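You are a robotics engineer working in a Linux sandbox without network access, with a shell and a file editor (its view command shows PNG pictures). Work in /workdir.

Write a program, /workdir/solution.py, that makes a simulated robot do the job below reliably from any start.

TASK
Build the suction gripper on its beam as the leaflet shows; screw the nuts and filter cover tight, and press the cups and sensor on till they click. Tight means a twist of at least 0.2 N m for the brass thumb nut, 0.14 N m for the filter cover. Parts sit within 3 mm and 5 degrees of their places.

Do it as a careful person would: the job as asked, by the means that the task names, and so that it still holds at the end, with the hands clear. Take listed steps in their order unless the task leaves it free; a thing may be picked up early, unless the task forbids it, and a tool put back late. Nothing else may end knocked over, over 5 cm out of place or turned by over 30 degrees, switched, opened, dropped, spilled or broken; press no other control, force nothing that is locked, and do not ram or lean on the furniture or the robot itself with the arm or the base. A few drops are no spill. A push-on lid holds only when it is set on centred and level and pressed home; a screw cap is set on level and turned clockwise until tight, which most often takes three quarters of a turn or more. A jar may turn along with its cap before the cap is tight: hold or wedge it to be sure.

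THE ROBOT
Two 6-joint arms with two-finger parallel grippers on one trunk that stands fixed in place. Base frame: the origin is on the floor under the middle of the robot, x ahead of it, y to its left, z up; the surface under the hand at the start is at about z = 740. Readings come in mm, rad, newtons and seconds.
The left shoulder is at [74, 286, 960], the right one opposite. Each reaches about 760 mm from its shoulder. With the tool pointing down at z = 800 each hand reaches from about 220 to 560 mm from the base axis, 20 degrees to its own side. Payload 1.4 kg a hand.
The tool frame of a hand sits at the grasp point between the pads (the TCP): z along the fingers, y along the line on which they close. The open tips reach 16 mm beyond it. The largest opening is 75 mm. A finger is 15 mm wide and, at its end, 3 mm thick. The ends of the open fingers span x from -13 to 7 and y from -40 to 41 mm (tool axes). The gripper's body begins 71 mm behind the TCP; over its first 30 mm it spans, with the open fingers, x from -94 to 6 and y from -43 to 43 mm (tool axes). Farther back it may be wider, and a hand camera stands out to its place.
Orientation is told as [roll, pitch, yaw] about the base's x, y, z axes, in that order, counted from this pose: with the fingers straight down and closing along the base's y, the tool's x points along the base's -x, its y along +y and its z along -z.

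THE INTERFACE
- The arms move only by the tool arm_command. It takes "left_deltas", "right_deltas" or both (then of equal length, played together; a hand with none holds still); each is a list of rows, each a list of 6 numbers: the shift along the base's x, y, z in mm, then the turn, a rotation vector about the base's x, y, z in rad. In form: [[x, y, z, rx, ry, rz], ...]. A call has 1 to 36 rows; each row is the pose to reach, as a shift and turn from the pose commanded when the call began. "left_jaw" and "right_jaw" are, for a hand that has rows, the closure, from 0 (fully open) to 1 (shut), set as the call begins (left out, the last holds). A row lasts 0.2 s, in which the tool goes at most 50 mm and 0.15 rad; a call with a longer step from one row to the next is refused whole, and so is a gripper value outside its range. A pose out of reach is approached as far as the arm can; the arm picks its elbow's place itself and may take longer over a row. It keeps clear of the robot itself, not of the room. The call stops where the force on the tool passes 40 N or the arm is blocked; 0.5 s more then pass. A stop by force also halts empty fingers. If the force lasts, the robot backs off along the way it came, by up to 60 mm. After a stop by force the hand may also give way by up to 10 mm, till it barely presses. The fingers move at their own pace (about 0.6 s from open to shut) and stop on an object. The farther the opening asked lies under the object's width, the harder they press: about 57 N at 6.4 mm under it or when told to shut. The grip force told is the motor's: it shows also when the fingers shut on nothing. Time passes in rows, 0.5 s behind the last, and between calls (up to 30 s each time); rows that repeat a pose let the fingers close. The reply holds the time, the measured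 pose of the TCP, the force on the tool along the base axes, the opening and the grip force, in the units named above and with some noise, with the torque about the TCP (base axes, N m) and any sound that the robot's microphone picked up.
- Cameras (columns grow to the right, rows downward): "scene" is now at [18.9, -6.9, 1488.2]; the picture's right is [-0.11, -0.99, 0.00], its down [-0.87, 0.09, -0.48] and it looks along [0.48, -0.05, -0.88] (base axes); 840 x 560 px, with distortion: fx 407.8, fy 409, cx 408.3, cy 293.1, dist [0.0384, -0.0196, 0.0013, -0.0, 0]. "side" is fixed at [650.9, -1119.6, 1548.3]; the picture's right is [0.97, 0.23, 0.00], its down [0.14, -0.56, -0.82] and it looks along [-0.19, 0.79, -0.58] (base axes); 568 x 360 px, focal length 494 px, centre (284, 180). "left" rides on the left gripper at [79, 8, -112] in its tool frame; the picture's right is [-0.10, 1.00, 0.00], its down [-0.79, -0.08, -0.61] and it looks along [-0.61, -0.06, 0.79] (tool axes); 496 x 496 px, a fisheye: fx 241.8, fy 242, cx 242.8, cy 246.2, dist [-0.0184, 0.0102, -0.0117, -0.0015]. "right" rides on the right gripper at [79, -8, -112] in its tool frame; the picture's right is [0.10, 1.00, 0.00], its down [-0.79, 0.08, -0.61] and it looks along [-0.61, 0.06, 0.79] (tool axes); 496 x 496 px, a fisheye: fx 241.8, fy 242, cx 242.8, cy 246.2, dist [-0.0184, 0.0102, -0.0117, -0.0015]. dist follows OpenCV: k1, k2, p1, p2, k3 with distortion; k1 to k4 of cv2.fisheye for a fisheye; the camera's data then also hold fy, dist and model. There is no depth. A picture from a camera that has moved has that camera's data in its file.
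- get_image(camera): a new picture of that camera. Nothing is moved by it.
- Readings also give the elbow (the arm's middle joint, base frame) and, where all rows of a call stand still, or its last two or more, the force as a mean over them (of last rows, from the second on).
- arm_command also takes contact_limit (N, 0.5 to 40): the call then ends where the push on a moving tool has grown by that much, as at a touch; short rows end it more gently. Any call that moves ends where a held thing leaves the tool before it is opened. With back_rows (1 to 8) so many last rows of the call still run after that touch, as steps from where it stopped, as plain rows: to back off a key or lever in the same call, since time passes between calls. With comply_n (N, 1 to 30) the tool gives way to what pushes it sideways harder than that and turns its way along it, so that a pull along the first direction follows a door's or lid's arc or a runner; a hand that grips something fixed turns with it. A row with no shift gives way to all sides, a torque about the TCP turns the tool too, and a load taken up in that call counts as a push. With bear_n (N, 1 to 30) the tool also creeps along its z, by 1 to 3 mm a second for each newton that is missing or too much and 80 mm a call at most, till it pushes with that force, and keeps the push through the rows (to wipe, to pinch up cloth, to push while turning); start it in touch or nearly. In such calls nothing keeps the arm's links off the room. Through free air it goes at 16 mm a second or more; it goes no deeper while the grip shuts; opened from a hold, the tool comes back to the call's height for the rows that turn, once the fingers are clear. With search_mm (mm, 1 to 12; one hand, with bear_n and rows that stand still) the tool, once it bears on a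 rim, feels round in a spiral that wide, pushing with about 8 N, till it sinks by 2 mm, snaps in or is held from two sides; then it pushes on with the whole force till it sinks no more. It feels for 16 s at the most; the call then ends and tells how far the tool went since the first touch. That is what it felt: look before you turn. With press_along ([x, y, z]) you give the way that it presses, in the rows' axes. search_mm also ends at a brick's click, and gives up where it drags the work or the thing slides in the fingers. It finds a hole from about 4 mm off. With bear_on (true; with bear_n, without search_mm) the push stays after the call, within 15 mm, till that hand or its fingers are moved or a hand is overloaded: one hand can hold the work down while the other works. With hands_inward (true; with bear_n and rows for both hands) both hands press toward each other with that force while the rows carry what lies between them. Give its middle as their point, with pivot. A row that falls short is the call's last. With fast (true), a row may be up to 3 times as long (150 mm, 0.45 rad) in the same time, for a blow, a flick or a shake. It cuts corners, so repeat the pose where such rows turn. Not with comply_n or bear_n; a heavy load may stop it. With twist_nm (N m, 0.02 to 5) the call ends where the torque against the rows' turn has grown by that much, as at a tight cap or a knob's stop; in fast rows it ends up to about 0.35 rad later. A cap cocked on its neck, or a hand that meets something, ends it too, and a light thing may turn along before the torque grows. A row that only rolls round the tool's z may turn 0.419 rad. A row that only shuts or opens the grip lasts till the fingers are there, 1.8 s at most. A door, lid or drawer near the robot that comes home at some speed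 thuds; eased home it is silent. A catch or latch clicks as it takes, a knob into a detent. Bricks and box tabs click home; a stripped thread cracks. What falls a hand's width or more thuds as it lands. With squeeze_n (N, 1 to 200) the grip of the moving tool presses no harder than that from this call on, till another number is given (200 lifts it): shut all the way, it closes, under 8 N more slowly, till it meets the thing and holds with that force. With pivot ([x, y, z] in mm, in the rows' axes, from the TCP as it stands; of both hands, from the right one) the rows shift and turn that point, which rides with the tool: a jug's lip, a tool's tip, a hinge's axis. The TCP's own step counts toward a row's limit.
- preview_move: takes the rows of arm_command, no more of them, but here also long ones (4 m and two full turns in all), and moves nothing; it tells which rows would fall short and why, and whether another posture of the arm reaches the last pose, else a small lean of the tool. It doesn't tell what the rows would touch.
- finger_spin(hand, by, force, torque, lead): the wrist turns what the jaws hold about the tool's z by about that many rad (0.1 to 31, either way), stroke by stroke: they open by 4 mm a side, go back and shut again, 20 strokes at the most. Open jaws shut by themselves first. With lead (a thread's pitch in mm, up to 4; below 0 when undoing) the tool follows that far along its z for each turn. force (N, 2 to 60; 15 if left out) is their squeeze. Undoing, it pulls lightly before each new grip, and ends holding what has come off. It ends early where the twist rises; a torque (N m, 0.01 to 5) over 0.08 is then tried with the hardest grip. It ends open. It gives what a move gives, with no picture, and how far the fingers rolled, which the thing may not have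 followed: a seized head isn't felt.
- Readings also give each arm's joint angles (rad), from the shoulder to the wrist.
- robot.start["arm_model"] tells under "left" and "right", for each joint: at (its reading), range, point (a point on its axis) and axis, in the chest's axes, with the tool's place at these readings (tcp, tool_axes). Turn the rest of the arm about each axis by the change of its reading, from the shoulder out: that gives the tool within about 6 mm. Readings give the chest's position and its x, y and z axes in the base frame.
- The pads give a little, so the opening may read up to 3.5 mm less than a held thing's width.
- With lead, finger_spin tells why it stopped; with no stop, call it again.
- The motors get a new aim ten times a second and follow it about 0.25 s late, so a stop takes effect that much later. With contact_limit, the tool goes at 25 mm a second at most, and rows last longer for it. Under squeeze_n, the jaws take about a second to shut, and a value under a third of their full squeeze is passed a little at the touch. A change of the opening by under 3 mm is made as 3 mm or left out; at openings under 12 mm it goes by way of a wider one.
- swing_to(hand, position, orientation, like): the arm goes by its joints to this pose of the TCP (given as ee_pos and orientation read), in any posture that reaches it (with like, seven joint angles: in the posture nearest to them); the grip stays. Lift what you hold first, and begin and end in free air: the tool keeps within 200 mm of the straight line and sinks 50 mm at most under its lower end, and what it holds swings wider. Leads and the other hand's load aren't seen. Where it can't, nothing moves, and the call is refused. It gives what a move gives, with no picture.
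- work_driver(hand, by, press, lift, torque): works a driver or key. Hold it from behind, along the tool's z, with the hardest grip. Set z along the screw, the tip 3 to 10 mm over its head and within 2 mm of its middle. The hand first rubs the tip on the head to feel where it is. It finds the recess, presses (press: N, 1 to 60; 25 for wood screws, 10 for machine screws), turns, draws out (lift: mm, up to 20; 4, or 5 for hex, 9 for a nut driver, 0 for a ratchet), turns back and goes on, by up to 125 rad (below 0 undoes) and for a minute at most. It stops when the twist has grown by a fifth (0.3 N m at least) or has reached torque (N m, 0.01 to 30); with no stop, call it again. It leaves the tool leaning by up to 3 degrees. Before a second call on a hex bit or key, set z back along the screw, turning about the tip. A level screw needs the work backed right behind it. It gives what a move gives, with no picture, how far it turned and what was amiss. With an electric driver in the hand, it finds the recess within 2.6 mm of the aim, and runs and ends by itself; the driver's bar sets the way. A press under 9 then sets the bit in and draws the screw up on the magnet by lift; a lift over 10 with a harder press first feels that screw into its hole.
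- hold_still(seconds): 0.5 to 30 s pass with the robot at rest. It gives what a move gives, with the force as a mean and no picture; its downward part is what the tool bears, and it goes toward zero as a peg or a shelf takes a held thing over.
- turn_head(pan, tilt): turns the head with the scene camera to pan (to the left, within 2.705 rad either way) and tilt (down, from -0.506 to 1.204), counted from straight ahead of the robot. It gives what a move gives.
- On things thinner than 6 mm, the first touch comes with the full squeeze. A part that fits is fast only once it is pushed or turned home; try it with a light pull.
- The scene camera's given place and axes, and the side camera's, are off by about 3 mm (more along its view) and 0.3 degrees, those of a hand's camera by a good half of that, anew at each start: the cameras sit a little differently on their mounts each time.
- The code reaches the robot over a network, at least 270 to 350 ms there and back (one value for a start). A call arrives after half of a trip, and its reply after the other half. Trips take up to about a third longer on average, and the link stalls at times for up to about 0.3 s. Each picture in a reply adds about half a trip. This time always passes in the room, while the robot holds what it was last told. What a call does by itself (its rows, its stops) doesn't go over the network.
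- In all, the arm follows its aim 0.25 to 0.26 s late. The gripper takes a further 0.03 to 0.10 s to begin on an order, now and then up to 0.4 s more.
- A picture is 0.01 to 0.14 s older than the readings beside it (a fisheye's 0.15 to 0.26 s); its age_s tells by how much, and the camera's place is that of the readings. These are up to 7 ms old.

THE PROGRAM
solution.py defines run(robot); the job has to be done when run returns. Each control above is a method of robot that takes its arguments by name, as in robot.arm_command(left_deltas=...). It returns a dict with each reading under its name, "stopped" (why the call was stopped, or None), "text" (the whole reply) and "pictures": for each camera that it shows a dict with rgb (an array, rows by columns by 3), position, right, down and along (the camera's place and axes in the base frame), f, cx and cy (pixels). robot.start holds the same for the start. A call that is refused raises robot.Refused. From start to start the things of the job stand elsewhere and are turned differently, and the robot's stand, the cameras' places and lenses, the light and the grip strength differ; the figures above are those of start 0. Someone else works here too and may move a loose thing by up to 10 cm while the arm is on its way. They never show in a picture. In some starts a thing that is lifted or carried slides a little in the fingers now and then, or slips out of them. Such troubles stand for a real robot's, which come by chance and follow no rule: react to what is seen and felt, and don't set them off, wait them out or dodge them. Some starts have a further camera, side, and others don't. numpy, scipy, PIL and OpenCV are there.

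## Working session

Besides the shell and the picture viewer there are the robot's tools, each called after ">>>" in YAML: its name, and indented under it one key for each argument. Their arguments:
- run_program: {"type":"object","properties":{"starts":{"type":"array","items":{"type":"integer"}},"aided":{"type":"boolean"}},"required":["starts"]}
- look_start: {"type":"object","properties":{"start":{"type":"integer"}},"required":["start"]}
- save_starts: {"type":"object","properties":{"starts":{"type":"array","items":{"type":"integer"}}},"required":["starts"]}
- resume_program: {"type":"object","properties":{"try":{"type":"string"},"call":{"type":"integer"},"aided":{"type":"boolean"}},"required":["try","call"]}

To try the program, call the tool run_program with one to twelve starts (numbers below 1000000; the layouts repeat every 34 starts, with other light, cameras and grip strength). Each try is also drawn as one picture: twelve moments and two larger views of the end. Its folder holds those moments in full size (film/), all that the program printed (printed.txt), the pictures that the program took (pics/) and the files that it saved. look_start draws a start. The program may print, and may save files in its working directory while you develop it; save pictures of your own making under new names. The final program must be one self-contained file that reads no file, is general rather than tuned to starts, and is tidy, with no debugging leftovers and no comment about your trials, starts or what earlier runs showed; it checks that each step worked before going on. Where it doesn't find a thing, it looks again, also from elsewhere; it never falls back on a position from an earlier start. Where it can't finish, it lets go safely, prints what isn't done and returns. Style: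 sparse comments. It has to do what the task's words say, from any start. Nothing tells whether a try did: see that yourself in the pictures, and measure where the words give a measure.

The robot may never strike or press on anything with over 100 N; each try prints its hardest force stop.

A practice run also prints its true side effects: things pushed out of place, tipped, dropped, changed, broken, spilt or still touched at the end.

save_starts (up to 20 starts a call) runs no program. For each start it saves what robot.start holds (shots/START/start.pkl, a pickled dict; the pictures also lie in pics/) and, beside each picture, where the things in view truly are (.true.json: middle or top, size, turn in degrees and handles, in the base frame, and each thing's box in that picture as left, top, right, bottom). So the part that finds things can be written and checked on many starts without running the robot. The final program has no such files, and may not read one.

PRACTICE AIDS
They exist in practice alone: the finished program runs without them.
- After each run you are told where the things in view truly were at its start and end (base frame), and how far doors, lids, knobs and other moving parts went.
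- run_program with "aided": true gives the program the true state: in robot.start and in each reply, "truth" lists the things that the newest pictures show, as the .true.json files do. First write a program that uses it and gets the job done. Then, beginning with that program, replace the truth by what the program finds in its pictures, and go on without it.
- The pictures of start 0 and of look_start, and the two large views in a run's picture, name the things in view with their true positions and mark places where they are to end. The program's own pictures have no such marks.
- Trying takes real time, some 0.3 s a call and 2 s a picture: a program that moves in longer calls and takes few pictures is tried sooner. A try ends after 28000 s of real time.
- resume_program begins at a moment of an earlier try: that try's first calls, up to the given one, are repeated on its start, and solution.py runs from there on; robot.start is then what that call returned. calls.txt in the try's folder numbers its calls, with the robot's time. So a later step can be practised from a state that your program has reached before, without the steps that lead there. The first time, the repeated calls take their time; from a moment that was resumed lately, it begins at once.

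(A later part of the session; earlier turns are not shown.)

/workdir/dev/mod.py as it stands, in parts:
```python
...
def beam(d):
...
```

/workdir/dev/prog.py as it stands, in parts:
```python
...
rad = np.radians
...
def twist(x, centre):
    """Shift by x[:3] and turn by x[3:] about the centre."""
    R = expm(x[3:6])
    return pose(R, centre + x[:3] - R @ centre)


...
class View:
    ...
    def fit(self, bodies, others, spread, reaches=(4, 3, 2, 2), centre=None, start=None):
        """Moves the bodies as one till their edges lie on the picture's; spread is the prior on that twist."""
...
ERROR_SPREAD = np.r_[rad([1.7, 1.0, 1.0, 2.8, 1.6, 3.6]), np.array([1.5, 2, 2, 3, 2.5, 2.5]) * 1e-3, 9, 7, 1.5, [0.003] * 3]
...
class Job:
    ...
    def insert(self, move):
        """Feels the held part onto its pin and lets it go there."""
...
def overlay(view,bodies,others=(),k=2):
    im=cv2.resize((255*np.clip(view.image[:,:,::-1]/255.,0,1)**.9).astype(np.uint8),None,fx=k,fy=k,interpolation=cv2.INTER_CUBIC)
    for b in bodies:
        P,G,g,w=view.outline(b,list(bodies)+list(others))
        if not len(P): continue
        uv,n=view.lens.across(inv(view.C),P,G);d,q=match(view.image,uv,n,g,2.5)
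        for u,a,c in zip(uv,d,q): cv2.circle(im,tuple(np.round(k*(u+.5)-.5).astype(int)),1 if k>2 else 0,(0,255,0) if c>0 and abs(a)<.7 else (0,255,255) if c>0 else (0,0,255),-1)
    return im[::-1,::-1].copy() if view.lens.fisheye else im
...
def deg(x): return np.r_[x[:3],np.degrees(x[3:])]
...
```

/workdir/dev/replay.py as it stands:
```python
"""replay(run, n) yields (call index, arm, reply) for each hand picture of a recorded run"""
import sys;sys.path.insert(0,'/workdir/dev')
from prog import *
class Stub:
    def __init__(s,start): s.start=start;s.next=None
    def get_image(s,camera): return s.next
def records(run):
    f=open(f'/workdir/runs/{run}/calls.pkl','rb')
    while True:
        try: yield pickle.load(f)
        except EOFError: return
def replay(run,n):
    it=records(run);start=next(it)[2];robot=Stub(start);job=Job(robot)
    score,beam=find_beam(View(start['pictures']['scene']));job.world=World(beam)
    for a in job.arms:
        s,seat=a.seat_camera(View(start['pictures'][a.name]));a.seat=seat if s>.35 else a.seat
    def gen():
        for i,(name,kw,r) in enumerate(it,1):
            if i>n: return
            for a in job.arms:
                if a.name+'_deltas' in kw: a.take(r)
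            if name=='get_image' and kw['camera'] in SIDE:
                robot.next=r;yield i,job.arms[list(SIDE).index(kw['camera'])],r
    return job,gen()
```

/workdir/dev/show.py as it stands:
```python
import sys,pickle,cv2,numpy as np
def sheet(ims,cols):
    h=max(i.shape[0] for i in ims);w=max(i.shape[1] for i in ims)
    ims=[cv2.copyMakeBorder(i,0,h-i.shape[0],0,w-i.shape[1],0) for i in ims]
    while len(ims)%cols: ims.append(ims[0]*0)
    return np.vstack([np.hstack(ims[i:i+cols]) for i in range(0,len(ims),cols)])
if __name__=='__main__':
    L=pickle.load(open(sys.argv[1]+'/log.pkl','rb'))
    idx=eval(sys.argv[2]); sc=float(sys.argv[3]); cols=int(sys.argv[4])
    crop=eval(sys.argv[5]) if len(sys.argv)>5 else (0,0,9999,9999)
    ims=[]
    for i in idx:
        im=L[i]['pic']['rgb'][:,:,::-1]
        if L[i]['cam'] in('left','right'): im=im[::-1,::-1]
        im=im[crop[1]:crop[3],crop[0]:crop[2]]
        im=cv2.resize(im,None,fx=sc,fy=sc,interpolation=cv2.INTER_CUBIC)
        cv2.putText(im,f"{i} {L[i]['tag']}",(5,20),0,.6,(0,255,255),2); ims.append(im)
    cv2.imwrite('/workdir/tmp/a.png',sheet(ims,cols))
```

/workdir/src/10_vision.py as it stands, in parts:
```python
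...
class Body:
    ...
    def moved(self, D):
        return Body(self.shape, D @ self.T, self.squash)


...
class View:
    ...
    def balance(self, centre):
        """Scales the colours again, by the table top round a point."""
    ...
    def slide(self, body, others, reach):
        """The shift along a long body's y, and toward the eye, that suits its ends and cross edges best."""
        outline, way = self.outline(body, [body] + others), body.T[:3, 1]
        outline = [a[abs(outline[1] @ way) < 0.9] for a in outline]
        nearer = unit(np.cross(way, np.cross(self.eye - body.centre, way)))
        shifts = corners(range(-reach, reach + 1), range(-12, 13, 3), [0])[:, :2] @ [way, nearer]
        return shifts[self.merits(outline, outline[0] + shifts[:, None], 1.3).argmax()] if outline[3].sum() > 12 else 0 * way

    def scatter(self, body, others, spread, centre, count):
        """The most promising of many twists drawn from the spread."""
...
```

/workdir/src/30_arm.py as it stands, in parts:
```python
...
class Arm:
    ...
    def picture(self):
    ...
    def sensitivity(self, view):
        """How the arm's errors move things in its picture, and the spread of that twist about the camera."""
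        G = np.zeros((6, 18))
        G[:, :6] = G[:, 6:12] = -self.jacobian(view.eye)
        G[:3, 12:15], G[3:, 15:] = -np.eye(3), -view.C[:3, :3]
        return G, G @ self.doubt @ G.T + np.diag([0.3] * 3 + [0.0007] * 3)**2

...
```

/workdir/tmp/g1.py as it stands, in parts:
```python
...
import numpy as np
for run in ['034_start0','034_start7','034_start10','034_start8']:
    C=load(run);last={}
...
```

```bash
cd /workdir; cat > tmp/r6.py <<'E'
import sys;sys.path.insert(0,'/workdir/dev')
from replay import *
from show import sheet
job,g=replay('034_start8',38);beam=job.world.beam
for k,(i,a,r) in enumerate(g):
    if k!=7: continue
    v=a.picture();v.balance(beam.p);G,S=a.sensitivity(v);wide=S+G@np.diag(.35*ERROR_SPREAD)**2@G.T+np.diag([6]*3+[.015]*3)**2
    print(deg(np.sqrt(np.diag(wide))));ims=[]
    f=v.fit([beam],[],S,(6,4,3,2,2),v.eye);print(f.score,f.count,deg(f.x),v.slide(beam.moved(f.D),[],36));ims.append(overlay(v,[beam.moved(f.D)],[],1.5))
    for x in v.scatter(beam,[],wide,v.eye,12):
        f=v.fit([beam],[],wide,(6,5,4,3,2,2),v.eye,x);sh=v.slide(beam.moved(f.D),[],36);f2=v.fit([beam],[],wide,(5,4,3,2,2),v.eye,f.x+[*sh,0,0,0])
        print(deg(x),round(f.score,2),int(f.count),deg(f.x),sh,round(f2.score,2),deg(f2.x))
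    ims.append(overlay(v,[beam.moved(f2.D)],[],1.5));ims.append(overlay(v,[beam.moved(twist(-np.r_[-4.41,7.12,5.29,rad([-1.96,-.62,-.11])],v.eye))],[],1.5))
    cv2.imwrite('/workdir/tmp/a.png',sheet([i[250:620,100:700] for i in ims],3));break
E
python3 tmp/r6.py
```

```text
[13.86 15.71 10.36  2.06  3.38  4.3 ]
0.6306753271700296 559.4931744349258 [-0.32  1.01  6.98  0.84  1.32 -0.66] [-1.65 26.98  2.75]
[14.18 -4.35 -6.14  2.02  1.66 -0.75] 0.52 332 [ 3.83 -4.1  -3.67  1.86  0.75  0.05] [0. 0. 0.] 0.54 [ 3.26 -4.65 -3.51  1.92  0.7   0.11]
[  3.1  -11.01 -14.81   1.91  -0.02   1.11] 0.54 354 [ 3.24 -4.72 -3.62  1.93  0.69  0.12] [0. 0. 0.] 0.54 [ 3.23 -4.76 -3.53  1.93  0.69  0.12]
[ 5.6  20.81 12.02  1.8   2.12 -0.47] 0.58 479 [-0.01 21.39  6.9   1.19  1.21 -0.64] [-3.69  5.93  4.82] 0.45 [ 3.27  1.86 -4.73  1.57  0.56 -0.22]
[ -2.06 -17.2   -7.39   4.09  -0.57   0.59] 0.54 353 [ 3.44 -4.86 -3.17  1.94  0.76  0.13] [0. 0. 0.] 0.54 [ 3.29 -4.62 -3.66  1.9   0.69  0.11]
[ 2.37 20.4  -1.68  0.32  0.76 -1.02] 0.54 355 [ 3.12 -4.63 -3.62  1.93  0.67  0.12] [0. 0. 0.] 0.54 [ 3.24 -4.79 -3.52  1.93  0.69  0.12]
[-12.66   5.75   3.     2.01  -0.71   0.19] 0.54 354 [ 3.24 -4.84 -3.19  1.94  0.73  0.14] [ 1.88 -1.91 -2.42] 0.53 [ 3.47 -4.88 -3.01  1.94  0.78  0.14]
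[ 9.75 35.66 -6.39 -1.46  1.06 -2.34] 0.54 351 [ 3.42 -4.93 -3.06  1.94  0.77  0.14] [ 1.88 -1.91 -2.42] 0.53 [ 3.49 -4.87 -3.    1.93  0.78  0.14]
[-5.52 11.68  5.43  0.56  0.25 -0.67] 0.54 352 [ 3.33 -4.79 -3.41  1.93  0.72  0.13] [0. 0. 0.] 0.54 [ 3.21 -4.71 -3.52  1.92  0.69  0.12]
[-13.82 -27.08  -0.78   2.39  -1.03   0.79] 0.36 378 [ 3.45 -6.71 -3.74  0.31  0.71 -1.22] [ 7.76 16.92 -9.31] 0.54 [ 3.24 -4.59 -3.58  1.91  0.69  0.11]
[ 9.12  4.97  0.69  0.1   1.58 -2.04] 0.41 366 [ 3.67  4.25 -2.07  0.89  0.87 -0.76] [ 5.61  1.05 -7.03] 0.53 [ 3.33 -4.71 -3.5   1.92  0.71  0.12]
[ -4.07  -2.66 -15.39   1.2   -1.55  -1.42] 0.54 354 [ 3.43 -4.89 -3.19  1.94  0.75  0.14] [0. 0. 0.] 0.54 [ 3.28 -4.68 -3.63  1.91  0.69  0.11]
[-0.96 15.6   3.5  -1.91  1.   -1.71] 0.51 460 [-3.15 -5.09  1.62  0.17  0.49 -0.87] [ 0.41 36.    0.11] 0.47 [ 2.49  7.39 -1.7   1.43  0.75 -0.33]
```

View /workdir/tmp/a.png

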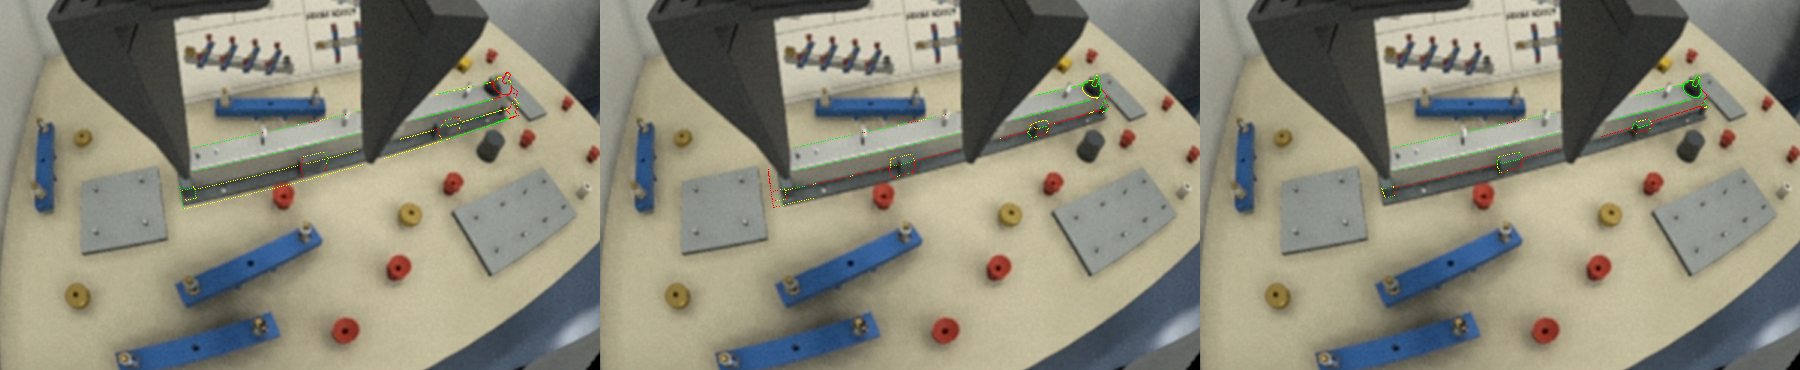

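```bash
cd /workdir; wc -l src/*; cat src/00_geom.py src/10_vision.py
```

```text
   184 src/00_geom.py
   405 src/10_vision.py
    95 src/20_models.py
   381 src/30_arm.py
   268 src/40_world.py
   342 src/50_plan.py
   603 src/60_job.py
  2278 total
"""Assembles the suction gripper: cross arms, thumb nuts, cups, filter, cover and sensor.

Lengths are in mm, angles in rad, poses are 4x4 matrices in the base frame.
"""
import os

os.environ.setdefault("OMP_NUM_THREADS", "1")
os.environ.setdefault("OPENBLAS_NUM_THREADS", "1")

import functools
import itertools
from collections import namedtuple

import cv2
import numpy as np
from scipy.ndimage import maximum_filter1d
from scipy.optimize import linear_sum_assignment
from scipy.spatial.transform import Rotation

TABLE, TABLE_SEEN = 740.0, 741.0    # where things rest, and where the surface is seen
UP = np.array([0.0, 0.0, 1.0])
norm = np.linalg.norm
rad = np.radians


class Trouble(Exception):
    """A step did not work and may be tried again."""


# ---------------------------------------------------------------- geometry

def unit(v):
    v = np.asarray(v, float)
    return v / (norm(v, axis=-1, keepdims=True) + 1e-12)


def wrap(angle, period=2 * np.pi):
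    return (angle + period / 2) % period - period / 2


def rx(a):
    c, s = np.cos(a), np.sin(a)
    return np.array([[1, 0, 0], [0, c, -s], [0, s, c]])


def ry(a):
    c, s = np.cos(a), np.sin(a)
    return np.array([[c, 0, s], [0, 1, 0], [-s, 0, c]])


def rz(a):
    c, s = np.cos(a), np.sin(a)
    return np.array([[c, -s, 0], [s, c, 0], [0, 0, 1]])


def expm(w):
    return cv2.Rodrigues(np.asarray(w, float))[0]


def logm(R):
    return Rotation.from_matrix(R).as_rotvec()


def pose(R=None, p=(0, 0, 0)):
    T = np.eye(4)
    T[:3, 3] = p
    if R is not None:
        T[:3, :3] = R
    return T


def inv(T):
    return pose(T[:3, :3].T, -T[:3, :3].T @ T[:3, 3])


def apply(T, X):
    return np.asarray(X, float) @ T[:3, :3].T + T[:3, 3]


def shifted(T, d):
    T = T.copy()
    T[..., :3, 3] += d
    return T


def raised(T, dz):
    return shifted(T, UP * dz)


def twist(x, centre):
    """Shift by x[:3] and turn by x[3:] about the centre."""
    R = expm(x[3:6])
    return pose(R, centre + x[:3] - R @ centre)


def turned(T, angle, centre):
    return twist(np.r_[0, 0, 0, 0, 0, angle], centre) @ T


def gap(A, B):
    """The shift and turn that take pose A to pose B."""
    return np.r_[B[:3, 3] - A[:3, 3], logm(B[:3, :3] @ A[:3, :3].T)]


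def yaw_of(T):
    return np.arctan2(-T[0, 1], T[1, 1])


def tilt_of(T):
    return np.arccos(np.clip(T[2, 2], -1, 1))


# ---------------------------------------------------------------- kinematics

SIDE = {"left": -1.0, "right": 1.0}
DOWN = np.diag([-1.0, 1.0, -1.0])
UPPER, FORE, BEND = 264.0, np.hypot(245, 60), np.arctan2(60, 245)
WRIST = np.array([-44, 0, -166.3])  # tool axes
Q_MIN = np.array([-2.583, -1.536, BEND + 0.06, -1.536, 0.035, -2.059])
Q_MAX = np.array([3.019, 2.059, 3.054, 1.536, 3.107, 2.059])


def shoulder(hand):
    return np.array([60, -300 * SIDE[hand], 960.0])


def bearing(v):
    return np.arctan2(v[1], v[0])


def tool_pose(p, heading, lean):
    """Fingers closing level, leaning forward from straight down toward the heading."""
    return pose(rz(heading) @ ry(-lean) @ DOWN, p)


def chain(hand, q):
    """Joint axes, a point on each, and the tool's pose."""
    s = SIDE[hand]
    R1 = rz(s * q[0])
    R2 = R1 @ ry(q[1])
    R3 = R2 @ ry(q[2] - np.pi / 2)
    R4 = R3 @ ry(q[3] - np.pi / 2)
    R5 = R4 @ rx(-s * (q[4] - np.pi / 2))
    R6 = R5 @ rz(-s * q[5])
    points = np.cumsum([shoulder(hand), 20 * R1[:, 0], UPPER * R2[:, 2], R3 @ [245, 0, 60], -74 * R4[:, 2], 0 * UP], 0)
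    axes = np.array([s * UP, R1[:, 1], R1[:, 1], R1[:, 1], -s * R4[:, 0], -s * R5[:, 2]])
    return axes, points, pose(R6 @ DOWN, points[5] - R6 @ DOWN @ WRIST)


def forward(hand, q):
    return chain(hand, q)[2]


def inverse(hand, T):
    """Joint angles for tool poses; the elbow is straight where a pose is too far."""
    s, R = SIDE[hand], T[..., :3, :3] @ DOWN
    x, y, z = np.moveaxis(T[..., :3, 3] + T[..., :3, :3] @ WRIST - shoulder(hand), -1, 0)
    swing = np.arctan2(y, x)
    cos, sin = np.cos(swing)[..., None], np.sin(swing)[..., None]
    ahead, aside = cos * R[..., 0, :] + sin * R[..., 1, :], cos * R[..., 1, :] - sin * R[..., 0, :]
    pitch = np.arctan2(ahead[..., 2], R[..., 2, 2])
    u, v = np.hypot(x, y) - 20 + 74 * np.sin(pitch), z + 74 * np.cos(pitch)
    d = np.hypot(u, v)
    q2 = np.arctan2(u, v) - np.arccos(np.clip((UPPER**2 + d * d - FORE**2) / (2 * UPPER * d), -1, 1))
    q3 = np.pi + BEND - np.arccos(np.clip((UPPER**2 + FORE**2 - d * d) / (2 * UPPER * FORE), -1, 1))
    q5 = np.pi / 2 + s * np.arcsin(np.clip(aside[..., 2], -1, 1))
    return np.stack([s * swing, q2, q3, pitch - q2 - q3 + np.pi, q5, -s * np.arctan2(aside[..., 0], aside[..., 1])], -1)


def jacobian(hand, q, point=None):
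    axes, points, T = chain(hand, q)
    return np.vstack([np.cross(axes, (T[:3, 3] if point is None else point) - points).T, axes.T])


def gravity(hand, q):
    """Rough torque of the arm's weight on each joint, N m."""
    axes, p, T = chain(hand, q)
    links = [(1, 1.4, (p[1] + p[2]) / 2), (2, 1.0, (p[2] + p[3]) / 2), (3, 0.45, (p[3] + p[4]) / 2),
             (5, 0.9, apply(T, [-35, 0, -100]))]
    torque = np.zeros(6)
    for last, mass, centre in links:
        lever = centre - p[:last + 1]
        torque[:last + 1] += 9.81e-3 * mass * (axes[:last + 1, 1] * lever[:, 0] - axes[:last + 1, 0] * lever[:, 1])
    return torque


# ---------------------------------------------------------------- solids

COLOUR = dict(table=(180, 172, 140), alu=(160, 165, 170), jig=(75, 85, 92), steel=(150, 152, 152),
              black=(35, 35, 37), brass=(150, 120, 50), blue=(45, 90, 155), red=(160, 50, 42),
              yellow=(190, 155, 45), cover=(72, 76, 82), white=(185, 190, 186), plate=(135, 143, 148),
              lens=(70, 32, 28), bore=(85, 68, 25), paper=(200, 196, 178))


def corners(x, y, z):
    return np.array(list(itertools.product(x, y, z)), float)


class Box:
    def __init__(self, paint, x, y, z):
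        self.paint = paint
        self.lo, self.hi = np.sort(np.array([x, y, z], float), 1).T
        self.centre = (self.lo + self.hi) / 2
        self.radius, self.hull = norm(self.hi - self.centre), corners(x, y, z)
        points, tangents = [], []
        for a in range(3):
            b, c = (a + 1) % 3, (a + 2) % 3
            n = max(round((self.hi[a] - self.lo[a]) / 2.5), 1)
            for u, v in itertools.product((self.lo[b], self.hi[b]), (self.lo[c], self.hi[c])):
                X = np.zeros((n, 3))
                X[:, a], X[:, b], X[:, c] = self.lo[a] + (np.arange(n) + 0.5) / n * (self.hi[a] - self.lo[a]), u, v
                points.append(X)
                tangents.append(np.tile(np.eye(3)[a], (n, 1)))
        self.outline = np.vstack(points), np.vstack(tangents)

    def edges(self, eye):
        return self.outline

    def hit(self, eye, D):
        D = np.where(abs(D) < 1e-9, 1e-9, D)
        a, b = (self.lo - eye) / D, (self.hi - eye) / D
        near = np.minimum(a, b)
        t, face = near.max(1), near.argmax(1)
        ok = (t < np.maximum(a, b).min(1)) & (t > 0)
        return np.where(ok, t, np.inf), -np.sign(D) * (face[:, None] == np.arange(3))

    def distance(self, X):
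        d = np.maximum(self.lo - X, X - self.hi)
        return norm(np.maximum(d, 0), axis=1) + np.minimum(d.max(1), 0)


class Cone:
    """A truncated cone or cylinder along z."""

    def __init__(self, paint, xy, z0, z1, r0, r1=None):
        self.paint = paint
        self.base, self.h = np.array([*xy, z0], float), z1 - z0
        self.r0, self.r1 = r0, r0 if r1 is None else r1
        self.slope = (self.r1 - r0) / self.h
        self.centre = self.base + UP * self.h / 2
        self.radius = np.hypot(self.h / 2, max(r0, self.r1))
        a = np.linspace(0, 2 * np.pi, 16, endpoint=False)
        self.hull = np.vstack([np.c_[r * np.cos(a), r * np.sin(a), 0 * a + z] for z, r in ((0, r0), (self.h, self.r1))]) + self.base

    def edges(self, eye):
        points, tangents = [], []
        for z, r in ((0, self.r0), (self.h, self.r1)):
            a = np.linspace(0, 2 * np.pi, int(max(4 * r, 8)), endpoint=False)
            points.append(np.c_[r * np.cos(a), r * np.sin(a), 0 * a + z])
            tangents.append(np.c_[-np.sin(a), np.cos(a), 0 * a])
        o = eye - self.base
        spread = np.arccos(np.clip((self.r0 + self.slope * o[2]) / (np.hypot(o[0], o[1]) + 1e-9), -1, 1))
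        n = int(max(self.h / 1.3, 1))
        z = (np.arange(n) + 0.5) * self.h / n
        r = self.r0 + self.slope * z
        for a in np.arctan2(o[1], o[0]) + np.array([-spread, spread]):
            points.append(np.c_[r * np.cos(a), r * np.sin(a), z])
            tangents.append(np.tile(unit([self.slope * np.cos(a), self.slope * np.sin(a), 1]), (n, 1)))
        return np.vstack(points) + self.base, np.vstack(tangents)

    def hit(self, eye, D):
        o = eye - self.base
        r = self.r0 + self.slope * o[2]
        a = D[:, 0]**2 + D[:, 1]**2 - (self.slope * D[:, 2])**2
        a = np.where(abs(a) < 1e-9, 1e-9, a)
        b = D[:, 0] * o[0] + D[:, 1] * o[1] - r * self.slope * D[:, 2]
        disc = b * b - a * (o[0]**2 + o[1]**2 - r * r)
        t = (-b - np.sqrt(np.maximum(disc, 0))) / a
        P = o + t[:, None] * D
        t = np.where((disc > 0) & (t > 0) & (P[:, 2] >= 0) & (P[:, 2] <= self.h), t, np.inf)
        N = unit(np.c_[P[:, :2], -self.slope * np.hypot(P[:, 0], P[:, 1])])
        if not 0 <= o[2] <= self.h:
            z, r, sign = (self.h, self.r1, 1) if o[2] > self.h else (0, self.r0, -1)
            s = (z - o[2]) / np.where(abs(D[:, 2]) < 1e-9, 1e-9, D[:, 2])
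            cap = (s > 0) & (np.hypot(o[0] + s * D[:, 0], o[1] + s * D[:, 1]) < r)
            t = np.where(cap, s, t)
            N[cap] = sign * UP
        return t, N

    def distance(self, X):
        X = X - self.base
        side = np.hypot(X[:, 0], X[:, 1]) - self.r0 - self.slope * np.clip(X[:, 2], 0, self.h)
        end = np.maximum(-X[:, 2], X[:, 2] - self.h)
        return np.hypot(np.maximum(side, 0), np.maximum(end, 0)) + np.minimum(np.maximum(side, end), 0)


class Shape:
    def __init__(self, solids):
        self.solids, self.hull = solids, np.vstack([s.hull for s in solids])
        self.centre = (self.hull.min(0) + self.hull.max(0)) / 2
        self.radius = norm(self.hull - self.centre, axis=1).max() + 0.5

    def edges(self, eye):
        points, tangents = zip(*(s.edges(eye) for s in self.solids))
        return np.vstack(points), np.vstack(tangents)

    def distance(self, X):
        return np.min([s.distance(X) for s in self.solids], 0)


class Body:
    """A shape at a pose, squashed along its y by a factor."""

    squash = 1.0

    def __init__(self, shape, T, squash=1.0):
        self.shape, self.T, self.squash = shape, T, squash

    @property
    def p(self):
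        return self.T[:3, 3]

    @property
    def centre(self):
        return apply(self.T, self.shape.centre)

    @property
    def frame(self):
        return self.T * [1, self.squash, 1, 1]

    def moved(self, D):
        return Body(self.shape, D @ self.T, self.squash)


def rays_near(solid, eye, D):
    v = solid.centre - eye
    spare = v @ v - solid.radius**2
    return np.flatnonzero(D @ v > np.sqrt(spare) - 1e-6) if spare > 0 else np.arange(len(D))


def cast(bodies, eye, D):
    """Depth and expected colour along rays, and the index of the body met (-1: table, -2: bare steel)."""
    depth = np.where(D[:, 2] < -1e-3, (TABLE_SEEN - eye[2]) / np.minimum(D[:, 2], -1e-3), 1e5)
    colour = np.tile(np.array(COLOUR["table"], float), (len(D), 1))
    who = np.full(len(D), -1)
    for i, body in enumerate(bodies):
        R = body.T[:3, :3]
        scale = [1, body.squash, 1]
        o, local = (eye - body.p) @ R / scale, D @ R / scale
        stretch = norm(local, axis=1)
        local = local / stretch[:, None]
        near = rays_near(body.shape, o, local)
        local = local[near]
        for solid in body.shape.solids if len(near) else ():
            k = rays_near(solid, o, local)
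            if len(k):
                t, N = solid.hit(o, local[k])
                t = t / stretch[near[k]]
                front = t < depth[near[k]]
                k = near[k[front]]
                depth[k], who[k] = t[front], -2 if solid.paint == "steel" else i
                colour[k] = np.outer(0.68 + 0.32 * (N[front] @ R[2]), COLOUR[solid.paint])
    return depth, colour, who


# ---------------------------------------------------------------- pictures

class Lens:
    def __init__(self, picture):
        self.f = np.array([picture["f"], picture.get("fy", picture["f"])])
        self.c = np.array([picture["cx"], picture["cy"]])
        self.dist = np.r_[picture.get("dist", []), np.zeros(5)][:5]
        self.fisheye = picture.get("model") == "fisheye"
        self.size = np.array(picture["rgb"].shape[1::-1])

    def project(self, X):
        x, y, z, d = X[..., 0], X[..., 1], X[..., 2], self.dist
        if self.fisheye:
            r = np.hypot(x, y) + 1e-9
            t = np.minimum(np.arctan2(r, z), 1.3)
            t2 = t * t
            k = t * (1 + t2 * (d[0] + t2 * (d[1] + t2 * (d[2] + t2 * d[3])))) / r
            u, v = x * k, y * k
        else:
            u, v = x / np.maximum(z, 1e-3), y / np.maximum(z, 1e-3)
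            r2 = np.minimum(u * u + v * v, 2.0)
            k = 1 + r2 * (d[0] + r2 * (d[1] + r2 * d[4]))
            u, v = (u * k + 2 * d[2] * u * v + d[3] * (r2 + 2 * u * u),
                    v * k + d[2] * (r2 + 2 * v * v) + 2 * d[3] * u * v)
        return np.stack([u, v], -1) * self.f + self.c

    def rays(self, uv):
        uv = np.asarray(uv, float)
        a = (uv - self.c) / self.f
        for _ in range(5):
            t = norm(a, axis=-1, keepdims=True) + 1e-9
            D = np.concatenate([a * np.sin(t) / t, np.cos(t)] if self.fisheye else [a, 0 * t + 1], -1)
            a = a + (uv - self.project(D)) / self.f
        return unit(D)

    def across(self, M, points, tangents):
        """Image points of edge samples under the pose M, and their image normals."""
        uv = self.project(apply(M, points))
        return uv, unit(self.project(apply(M, points + 0.1 * tangents)) - uv) @ [[0, 1], [-1, 0]]


def balanced(rgb):
    """The picture scaled so that the table top has its usual colour."""
    image = rgb.astype(np.float32)
    r, g, b = cv2.split(cv2.blur(image, (5, 5)))
    top = (r > 1.08 * b) & (r < 1.9 * b) & (g > 0.8 * r) & (g < 1.08 * r) & (g > 45)
    if top.sum() > 500:
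        top &= g >= np.percentile(g[top], 40)
        image *= (np.array(COLOUR["table"]) / np.median(image[top], 0)).astype(np.float32)
    return image


def sample(image, uv):
    uv = uv.astype(np.float32)
    return cv2.remap(image, uv[..., 0], uv[..., 1], cv2.INTER_LINEAR, borderMode=cv2.BORDER_REPLICATE)


def subdued(c):
    return c - 0.55 * c.mean(-1, keepdims=True)


def gauge(a, b):
    """Colour weights under which the step from a to b reads 1; blind to shade beside a strong colour."""
    sat_a, sat_b = (np.ptp(c, axis=1) / c.max(1) for c in (a, b))
    pale, step = unit(np.where((sat_a > sat_b)[:, None], b, a)), b - a
    hue = step - pale * (step * pale).sum(1, keepdims=True)
    strong = (np.maximum(sat_a, sat_b) > 0.5) & (norm(hue, axis=1) > 8)
    d = unit(np.where(strong[:, None], hue + 0.08 * step, subdued(subdued(step))))
    return d / np.maximum((d * step).sum(1, keepdims=True), 1)


def match(image, uv, normals, gauges, reach):
    """Offset of the likeliest edge along each normal, and its quality."""
    s = np.arange(-reach - 1, reach + 1.05, 0.5)
    line = uv[:, None] + s[None, :, None] * normals[:, None]
    along = (normals @ [[0, -1], [1, 0]])[:, None]
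    v = np.einsum("nsc,nc->ns", sum(sample(image, line + k * along) for k in (-1, 0, 1)) / 3, gauges)
    s, slope = s[2:-2], 0.8 * (v[:, 4:] - v[:, :-4] + 2 * (v[:, 3:-1] - v[:, 1:-3]))
    quality = np.minimum(slope, 1.0) - 0.25 * np.clip(slope - 2, 0, 2)
    peak = np.zeros(slope.shape, bool)
    peak[:, 1:-1] = (slope[:, 1:-1] >= slope[:, :-2]) & (slope[:, 1:-1] > slope[:, 2:]) & (quality[:, 1:-1] > 0.15)
    merit = peak * np.sqrt(np.maximum(quality, 0)) * np.exp(-0.5 * (s / (0.7 * reach))**2)
    i, j = np.arange(len(uv)), np.clip(merit.argmax(1), 1, len(s) - 2)
    left, mid, right = slope[i, j - 1], slope[i, j], slope[i, j + 1]
    offset = s[j] + 0.5 * np.clip(0.5 * (left - right) / np.minimum(left - 2 * mid + right, -1e-6), -0.5, 0.5)
    return offset, np.where(merit[i, j] > 0, np.clip(quality[i, j] * 1.5, 0, 1), 0)


class Fit:
    """Result of an edge fit: the twist x about a centre, as a pose D, and the picture's information on it."""

    def __init__(self, x, centre, info=None, score=0.0, count=0.0):
        self.x, self.D, self.score, self.count = x, twist(x, centre), score, count
        self.info = np.zeros((6, 6)) if info is None else info


class View:
    def __init__(self, picture, camera=None):
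        self.lens, self.image = Lens(picture), balanced(picture["rgb"])
        U, _, V = np.linalg.svd(np.c_[picture["right"], picture["down"], picture["along"]])
        self.told = pose(U @ V, picture["position"])
        self.C = self.told if camera is None else camera
        free = np.zeros(self.image.shape[:2], np.uint8)
        free[4:-4, 4:-4] = 1
        if self.lens.fisheye:
            free &= cv2.circle(0 * free, tuple(int(n) for n in self.lens.size // 2), int(self.lens.size[0] / 2), 1, -1)
        self.free = free

    @property
    def eye(self):
        return self.C[:3, 3]

    def project(self, X):
        return self.lens.project(apply(inv(self.C), X))

    def rays(self, uv):
        return self.lens.rays(uv) @ self.C[:3, :3].T

    def on_level(self, uv, z):
        D = self.rays(uv)
        return self.eye + D * (z - self.eye[2]) / np.minimum(D[..., 2:], -1e-3)

    def shows(self, X):
        ij = np.clip(np.round(self.project(X)).astype(int), 0, self.lens.size - 1)
        return (self.free[ij[..., 1], ij[..., 0]] > 0) & ((X - self.eye) @ self.C[:3, 2] > 0)

    def balance(self, centre):
        """Scales the colours again, by the table top round a point."""
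        P = centre + corners(range(-240, 91, 10), range(-420, 421, 10), [0])
        P = P[self.shows(P) & (norm(P - self.eye, axis=1) < 450)]
        if len(P) > 150:
            c = sample(cv2.blur(self.image, (3, 3)), self.project(P)[None])[0] + 1
            warmth = np.log(c[:, 0] / c[:, 2])
            keep = (warmth > 0.12) & (warmth < 0.7) & (c[:, 1] > 0.8 * c[:, 0]) & (c[:, 1] > 70)
            if keep.sum() > 80:
                c = c[keep]
                gain = np.array(COLOUR["table"]) / np.median(c / c[:, 1:2], 0) / np.percentile(c[:, 1], 70)
                self.image *= gain.astype(np.float32)

    def hide(self, corners, margin=2):
        """Leaves out what lies behind the convex hull of these points."""
        t = np.linspace(0, 1, 5)[:, None, None, None]
        uv = self.project((corners[:, None] * t + corners[None] * (1 - t)).reshape(-1, 3))
        hull = cv2.convexHull(np.round(np.clip(uv, -5000, 5000)).astype(np.int32))
        cv2.fillConvexPoly(self.free, hull, 0)
        cv2.polylines(self.free, [hull], True, 0, 2 * margin)

    def outline(self, body, scene):
        """Visible edge samples of a body: points, tangents, colour gauges and weights."""
        P, G = body.shape.edges(apply(inv(body.T), self.eye) / [1, body.squash, 1])
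        P, G = apply(body.frame, P), G @ body.frame[:3, :3].T
        seen = self.shows(P)
        P, G = P[seen], G[seen]
        P[:, 2] = np.maximum(P[:, 2], TABLE_SEEN)
        uv, far = self.project(P), norm(P - self.eye, axis=1)
        along = (self.project(P + 0.1 * G) - uv) * 10
        n, span = unit(along) @ [[0, 1], [-1, 0]], norm(along, axis=1)
        D = np.vstack([unit(P - self.eye)] + [self.rays(uv + k * n) for k in (-0.3, 0.3, -2.2, 2.2)])
        depth, colour, who = cast(scene, self.eye, D)
        depth, colour, shiny = depth.reshape(5, -1), colour.reshape(5, -1, 3), who.reshape(5, -1) == -2
        g = gauge(colour[1], colour[2])
        clutter = np.maximum(abs(((colour[3] - colour[1]) * g).sum(1)), abs(((colour[4] - colour[2]) * g).sum(1)))
        ok = ((depth[0] > far - 0.3) & (norm(subdued(colour[2] - colour[1]), axis=1) > 14) & (clutter < 0.7)
              & ~shiny[1] & ~shiny[2] & (span * far / self.lens.f[0] > 0.25))
        return P[ok], G[ok], g[ok], np.minimum(span[ok] * 1.2, 1.0)

    def merits(self, outline, X, width):
        """How well the picture's edges suit an outline with its points at each of the places X."""
        P, G, gauges, weight = outline
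        uv, n = self.project(X), width * self.lens.across(inv(self.C), P, G)[1]
        step = ((sample(self.image, uv + n) - sample(self.image, uv - n)) * gauges).sum(2)
        return (np.clip(step, -0.2, 0.7) * self.shows(X)) @ weight

    def slide(self, body, others, reach):
        """The shift along a long body's y, and toward the eye, that suits its ends and cross edges best."""
        outline, way = self.outline(body, [body] + others), body.T[:3, 1]
        outline = [a[abs(outline[1] @ way) < 0.9] for a in outline]
        nearer = unit(np.cross(way, np.cross(self.eye - body.centre, way)))
        shifts = corners(range(-reach, reach + 1), range(-12, 13, 3), [0])[:, :2] @ [way, nearer]
        return shifts[self.merits(outline, outline[0] + shifts[:, None], 1.3).argmax()] if outline[3].sum() > 12 else 0 * way

    def scatter(self, body, others, spread, centre, count):
        """The most promising of many twists drawn from the spread."""
        outline, random = self.outline(body, [body] + others), np.random.default_rng(0)
        keep = random.random(len(outline[3])) < outline[3] * 130 / max(outline[3].sum(), 1)
        if keep.sum() < 20:
            return []
        outline, x = [a[keep] for a in outline], random.multivariate_normal(np.zeros(6), spread, 2500)
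        X = (outline[0] - centre) @ Rotation.from_rotvec(-x[:, 3:]).as_matrix() + (centre + x[:, :3])[:, None]
        return x[np.argsort(-self.merits(outline, X.astype(np.float32), 1.7))[:count]]

    def fit(self, bodies, others, spread, reaches=(4, 3, 2, 2), centre=None, start=None):
        """Moves the bodies as one till their edges lie on the picture's; spread is the prior on that twist."""
        centre = bodies[0].p if centre is None else centre
        spread = np.asarray(spread, float)
        prior = np.diag(spread**-2.0) if spread.ndim == 1 else np.linalg.inv(spread)
        x = np.zeros(6) if start is None else np.array(start, float)
        W, drawn = inv(self.C), None
        for reach in reaches:
            D = twist(x, centre)
            if drawn is None or abs(self.lens.project(apply(W @ D, P)) - drawn).max() > 2.5:
                now = [b.moved(D) for b in bodies]
                P, G, gauges, weight = map(np.concatenate, zip(*(self.outline(b, now + others) for b in now)))
                if len(P) < 8:
                    return Fit(x, centre)
                drawn = self.project(P)
                P, G = apply(inv(D), P), G @ D[:3, :3]
            uv, n = self.lens.across(W @ D, P, G)
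            offset, quality = match(self.image, uv, n, gauges, reach)
            steps = np.diag([1e-2] * 3 + [1e-4] * 3)
            J = np.stack([((self.lens.project(apply(W @ twist(x + e, centre), P)) - uv) * n).sum(1) / e.sum()
                          for e in steps], 1)
            scale, dx = max(0.3 * reach, 0.5), np.zeros(6)
            for _ in range(4):
                w = quality * weight / (1 + ((offset - J @ dx) / scale)**2)**2 / (1.6 * max(1, scale))**2
                info = (J.T * w) @ J
                dx = np.linalg.solve(info + prior, (J.T * w) @ offset - prior @ x)
            x = x + dx
        agree = quality * np.exp(-0.5 * ((offset - J @ dx) / 0.7)**2)
        return Fit(x, centre, info, float(weight @ agree / weight.sum()), float(weight.sum()))


def locate(views, body, others, spread, reaches):
    """Fits a body in one view after another. Returns the mean score."""
    doubt, noise = np.diag(np.square(spread)), np.diag(np.minimum(spread, [1.5, 1.5, 1.0, 0.015, 0.015, 0.015])**2)
    scores = []
    for view in views:
        S = doubt + noise
        fit = view.fit([body], others, S, reaches, body.centre)
        W = np.linalg.inv(S)
        body.T = twist(doubt @ W @ fit.x, body.centre) @ body.T
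        doubt = doubt - doubt @ (W - W @ np.linalg.solve(fit.info + W, W)) @ doubt
        scores.append((fit.score * fit.count, fit.count))
    return sum(s for s, _ in scores) / (sum(n for _, n in scores) + 5)
```

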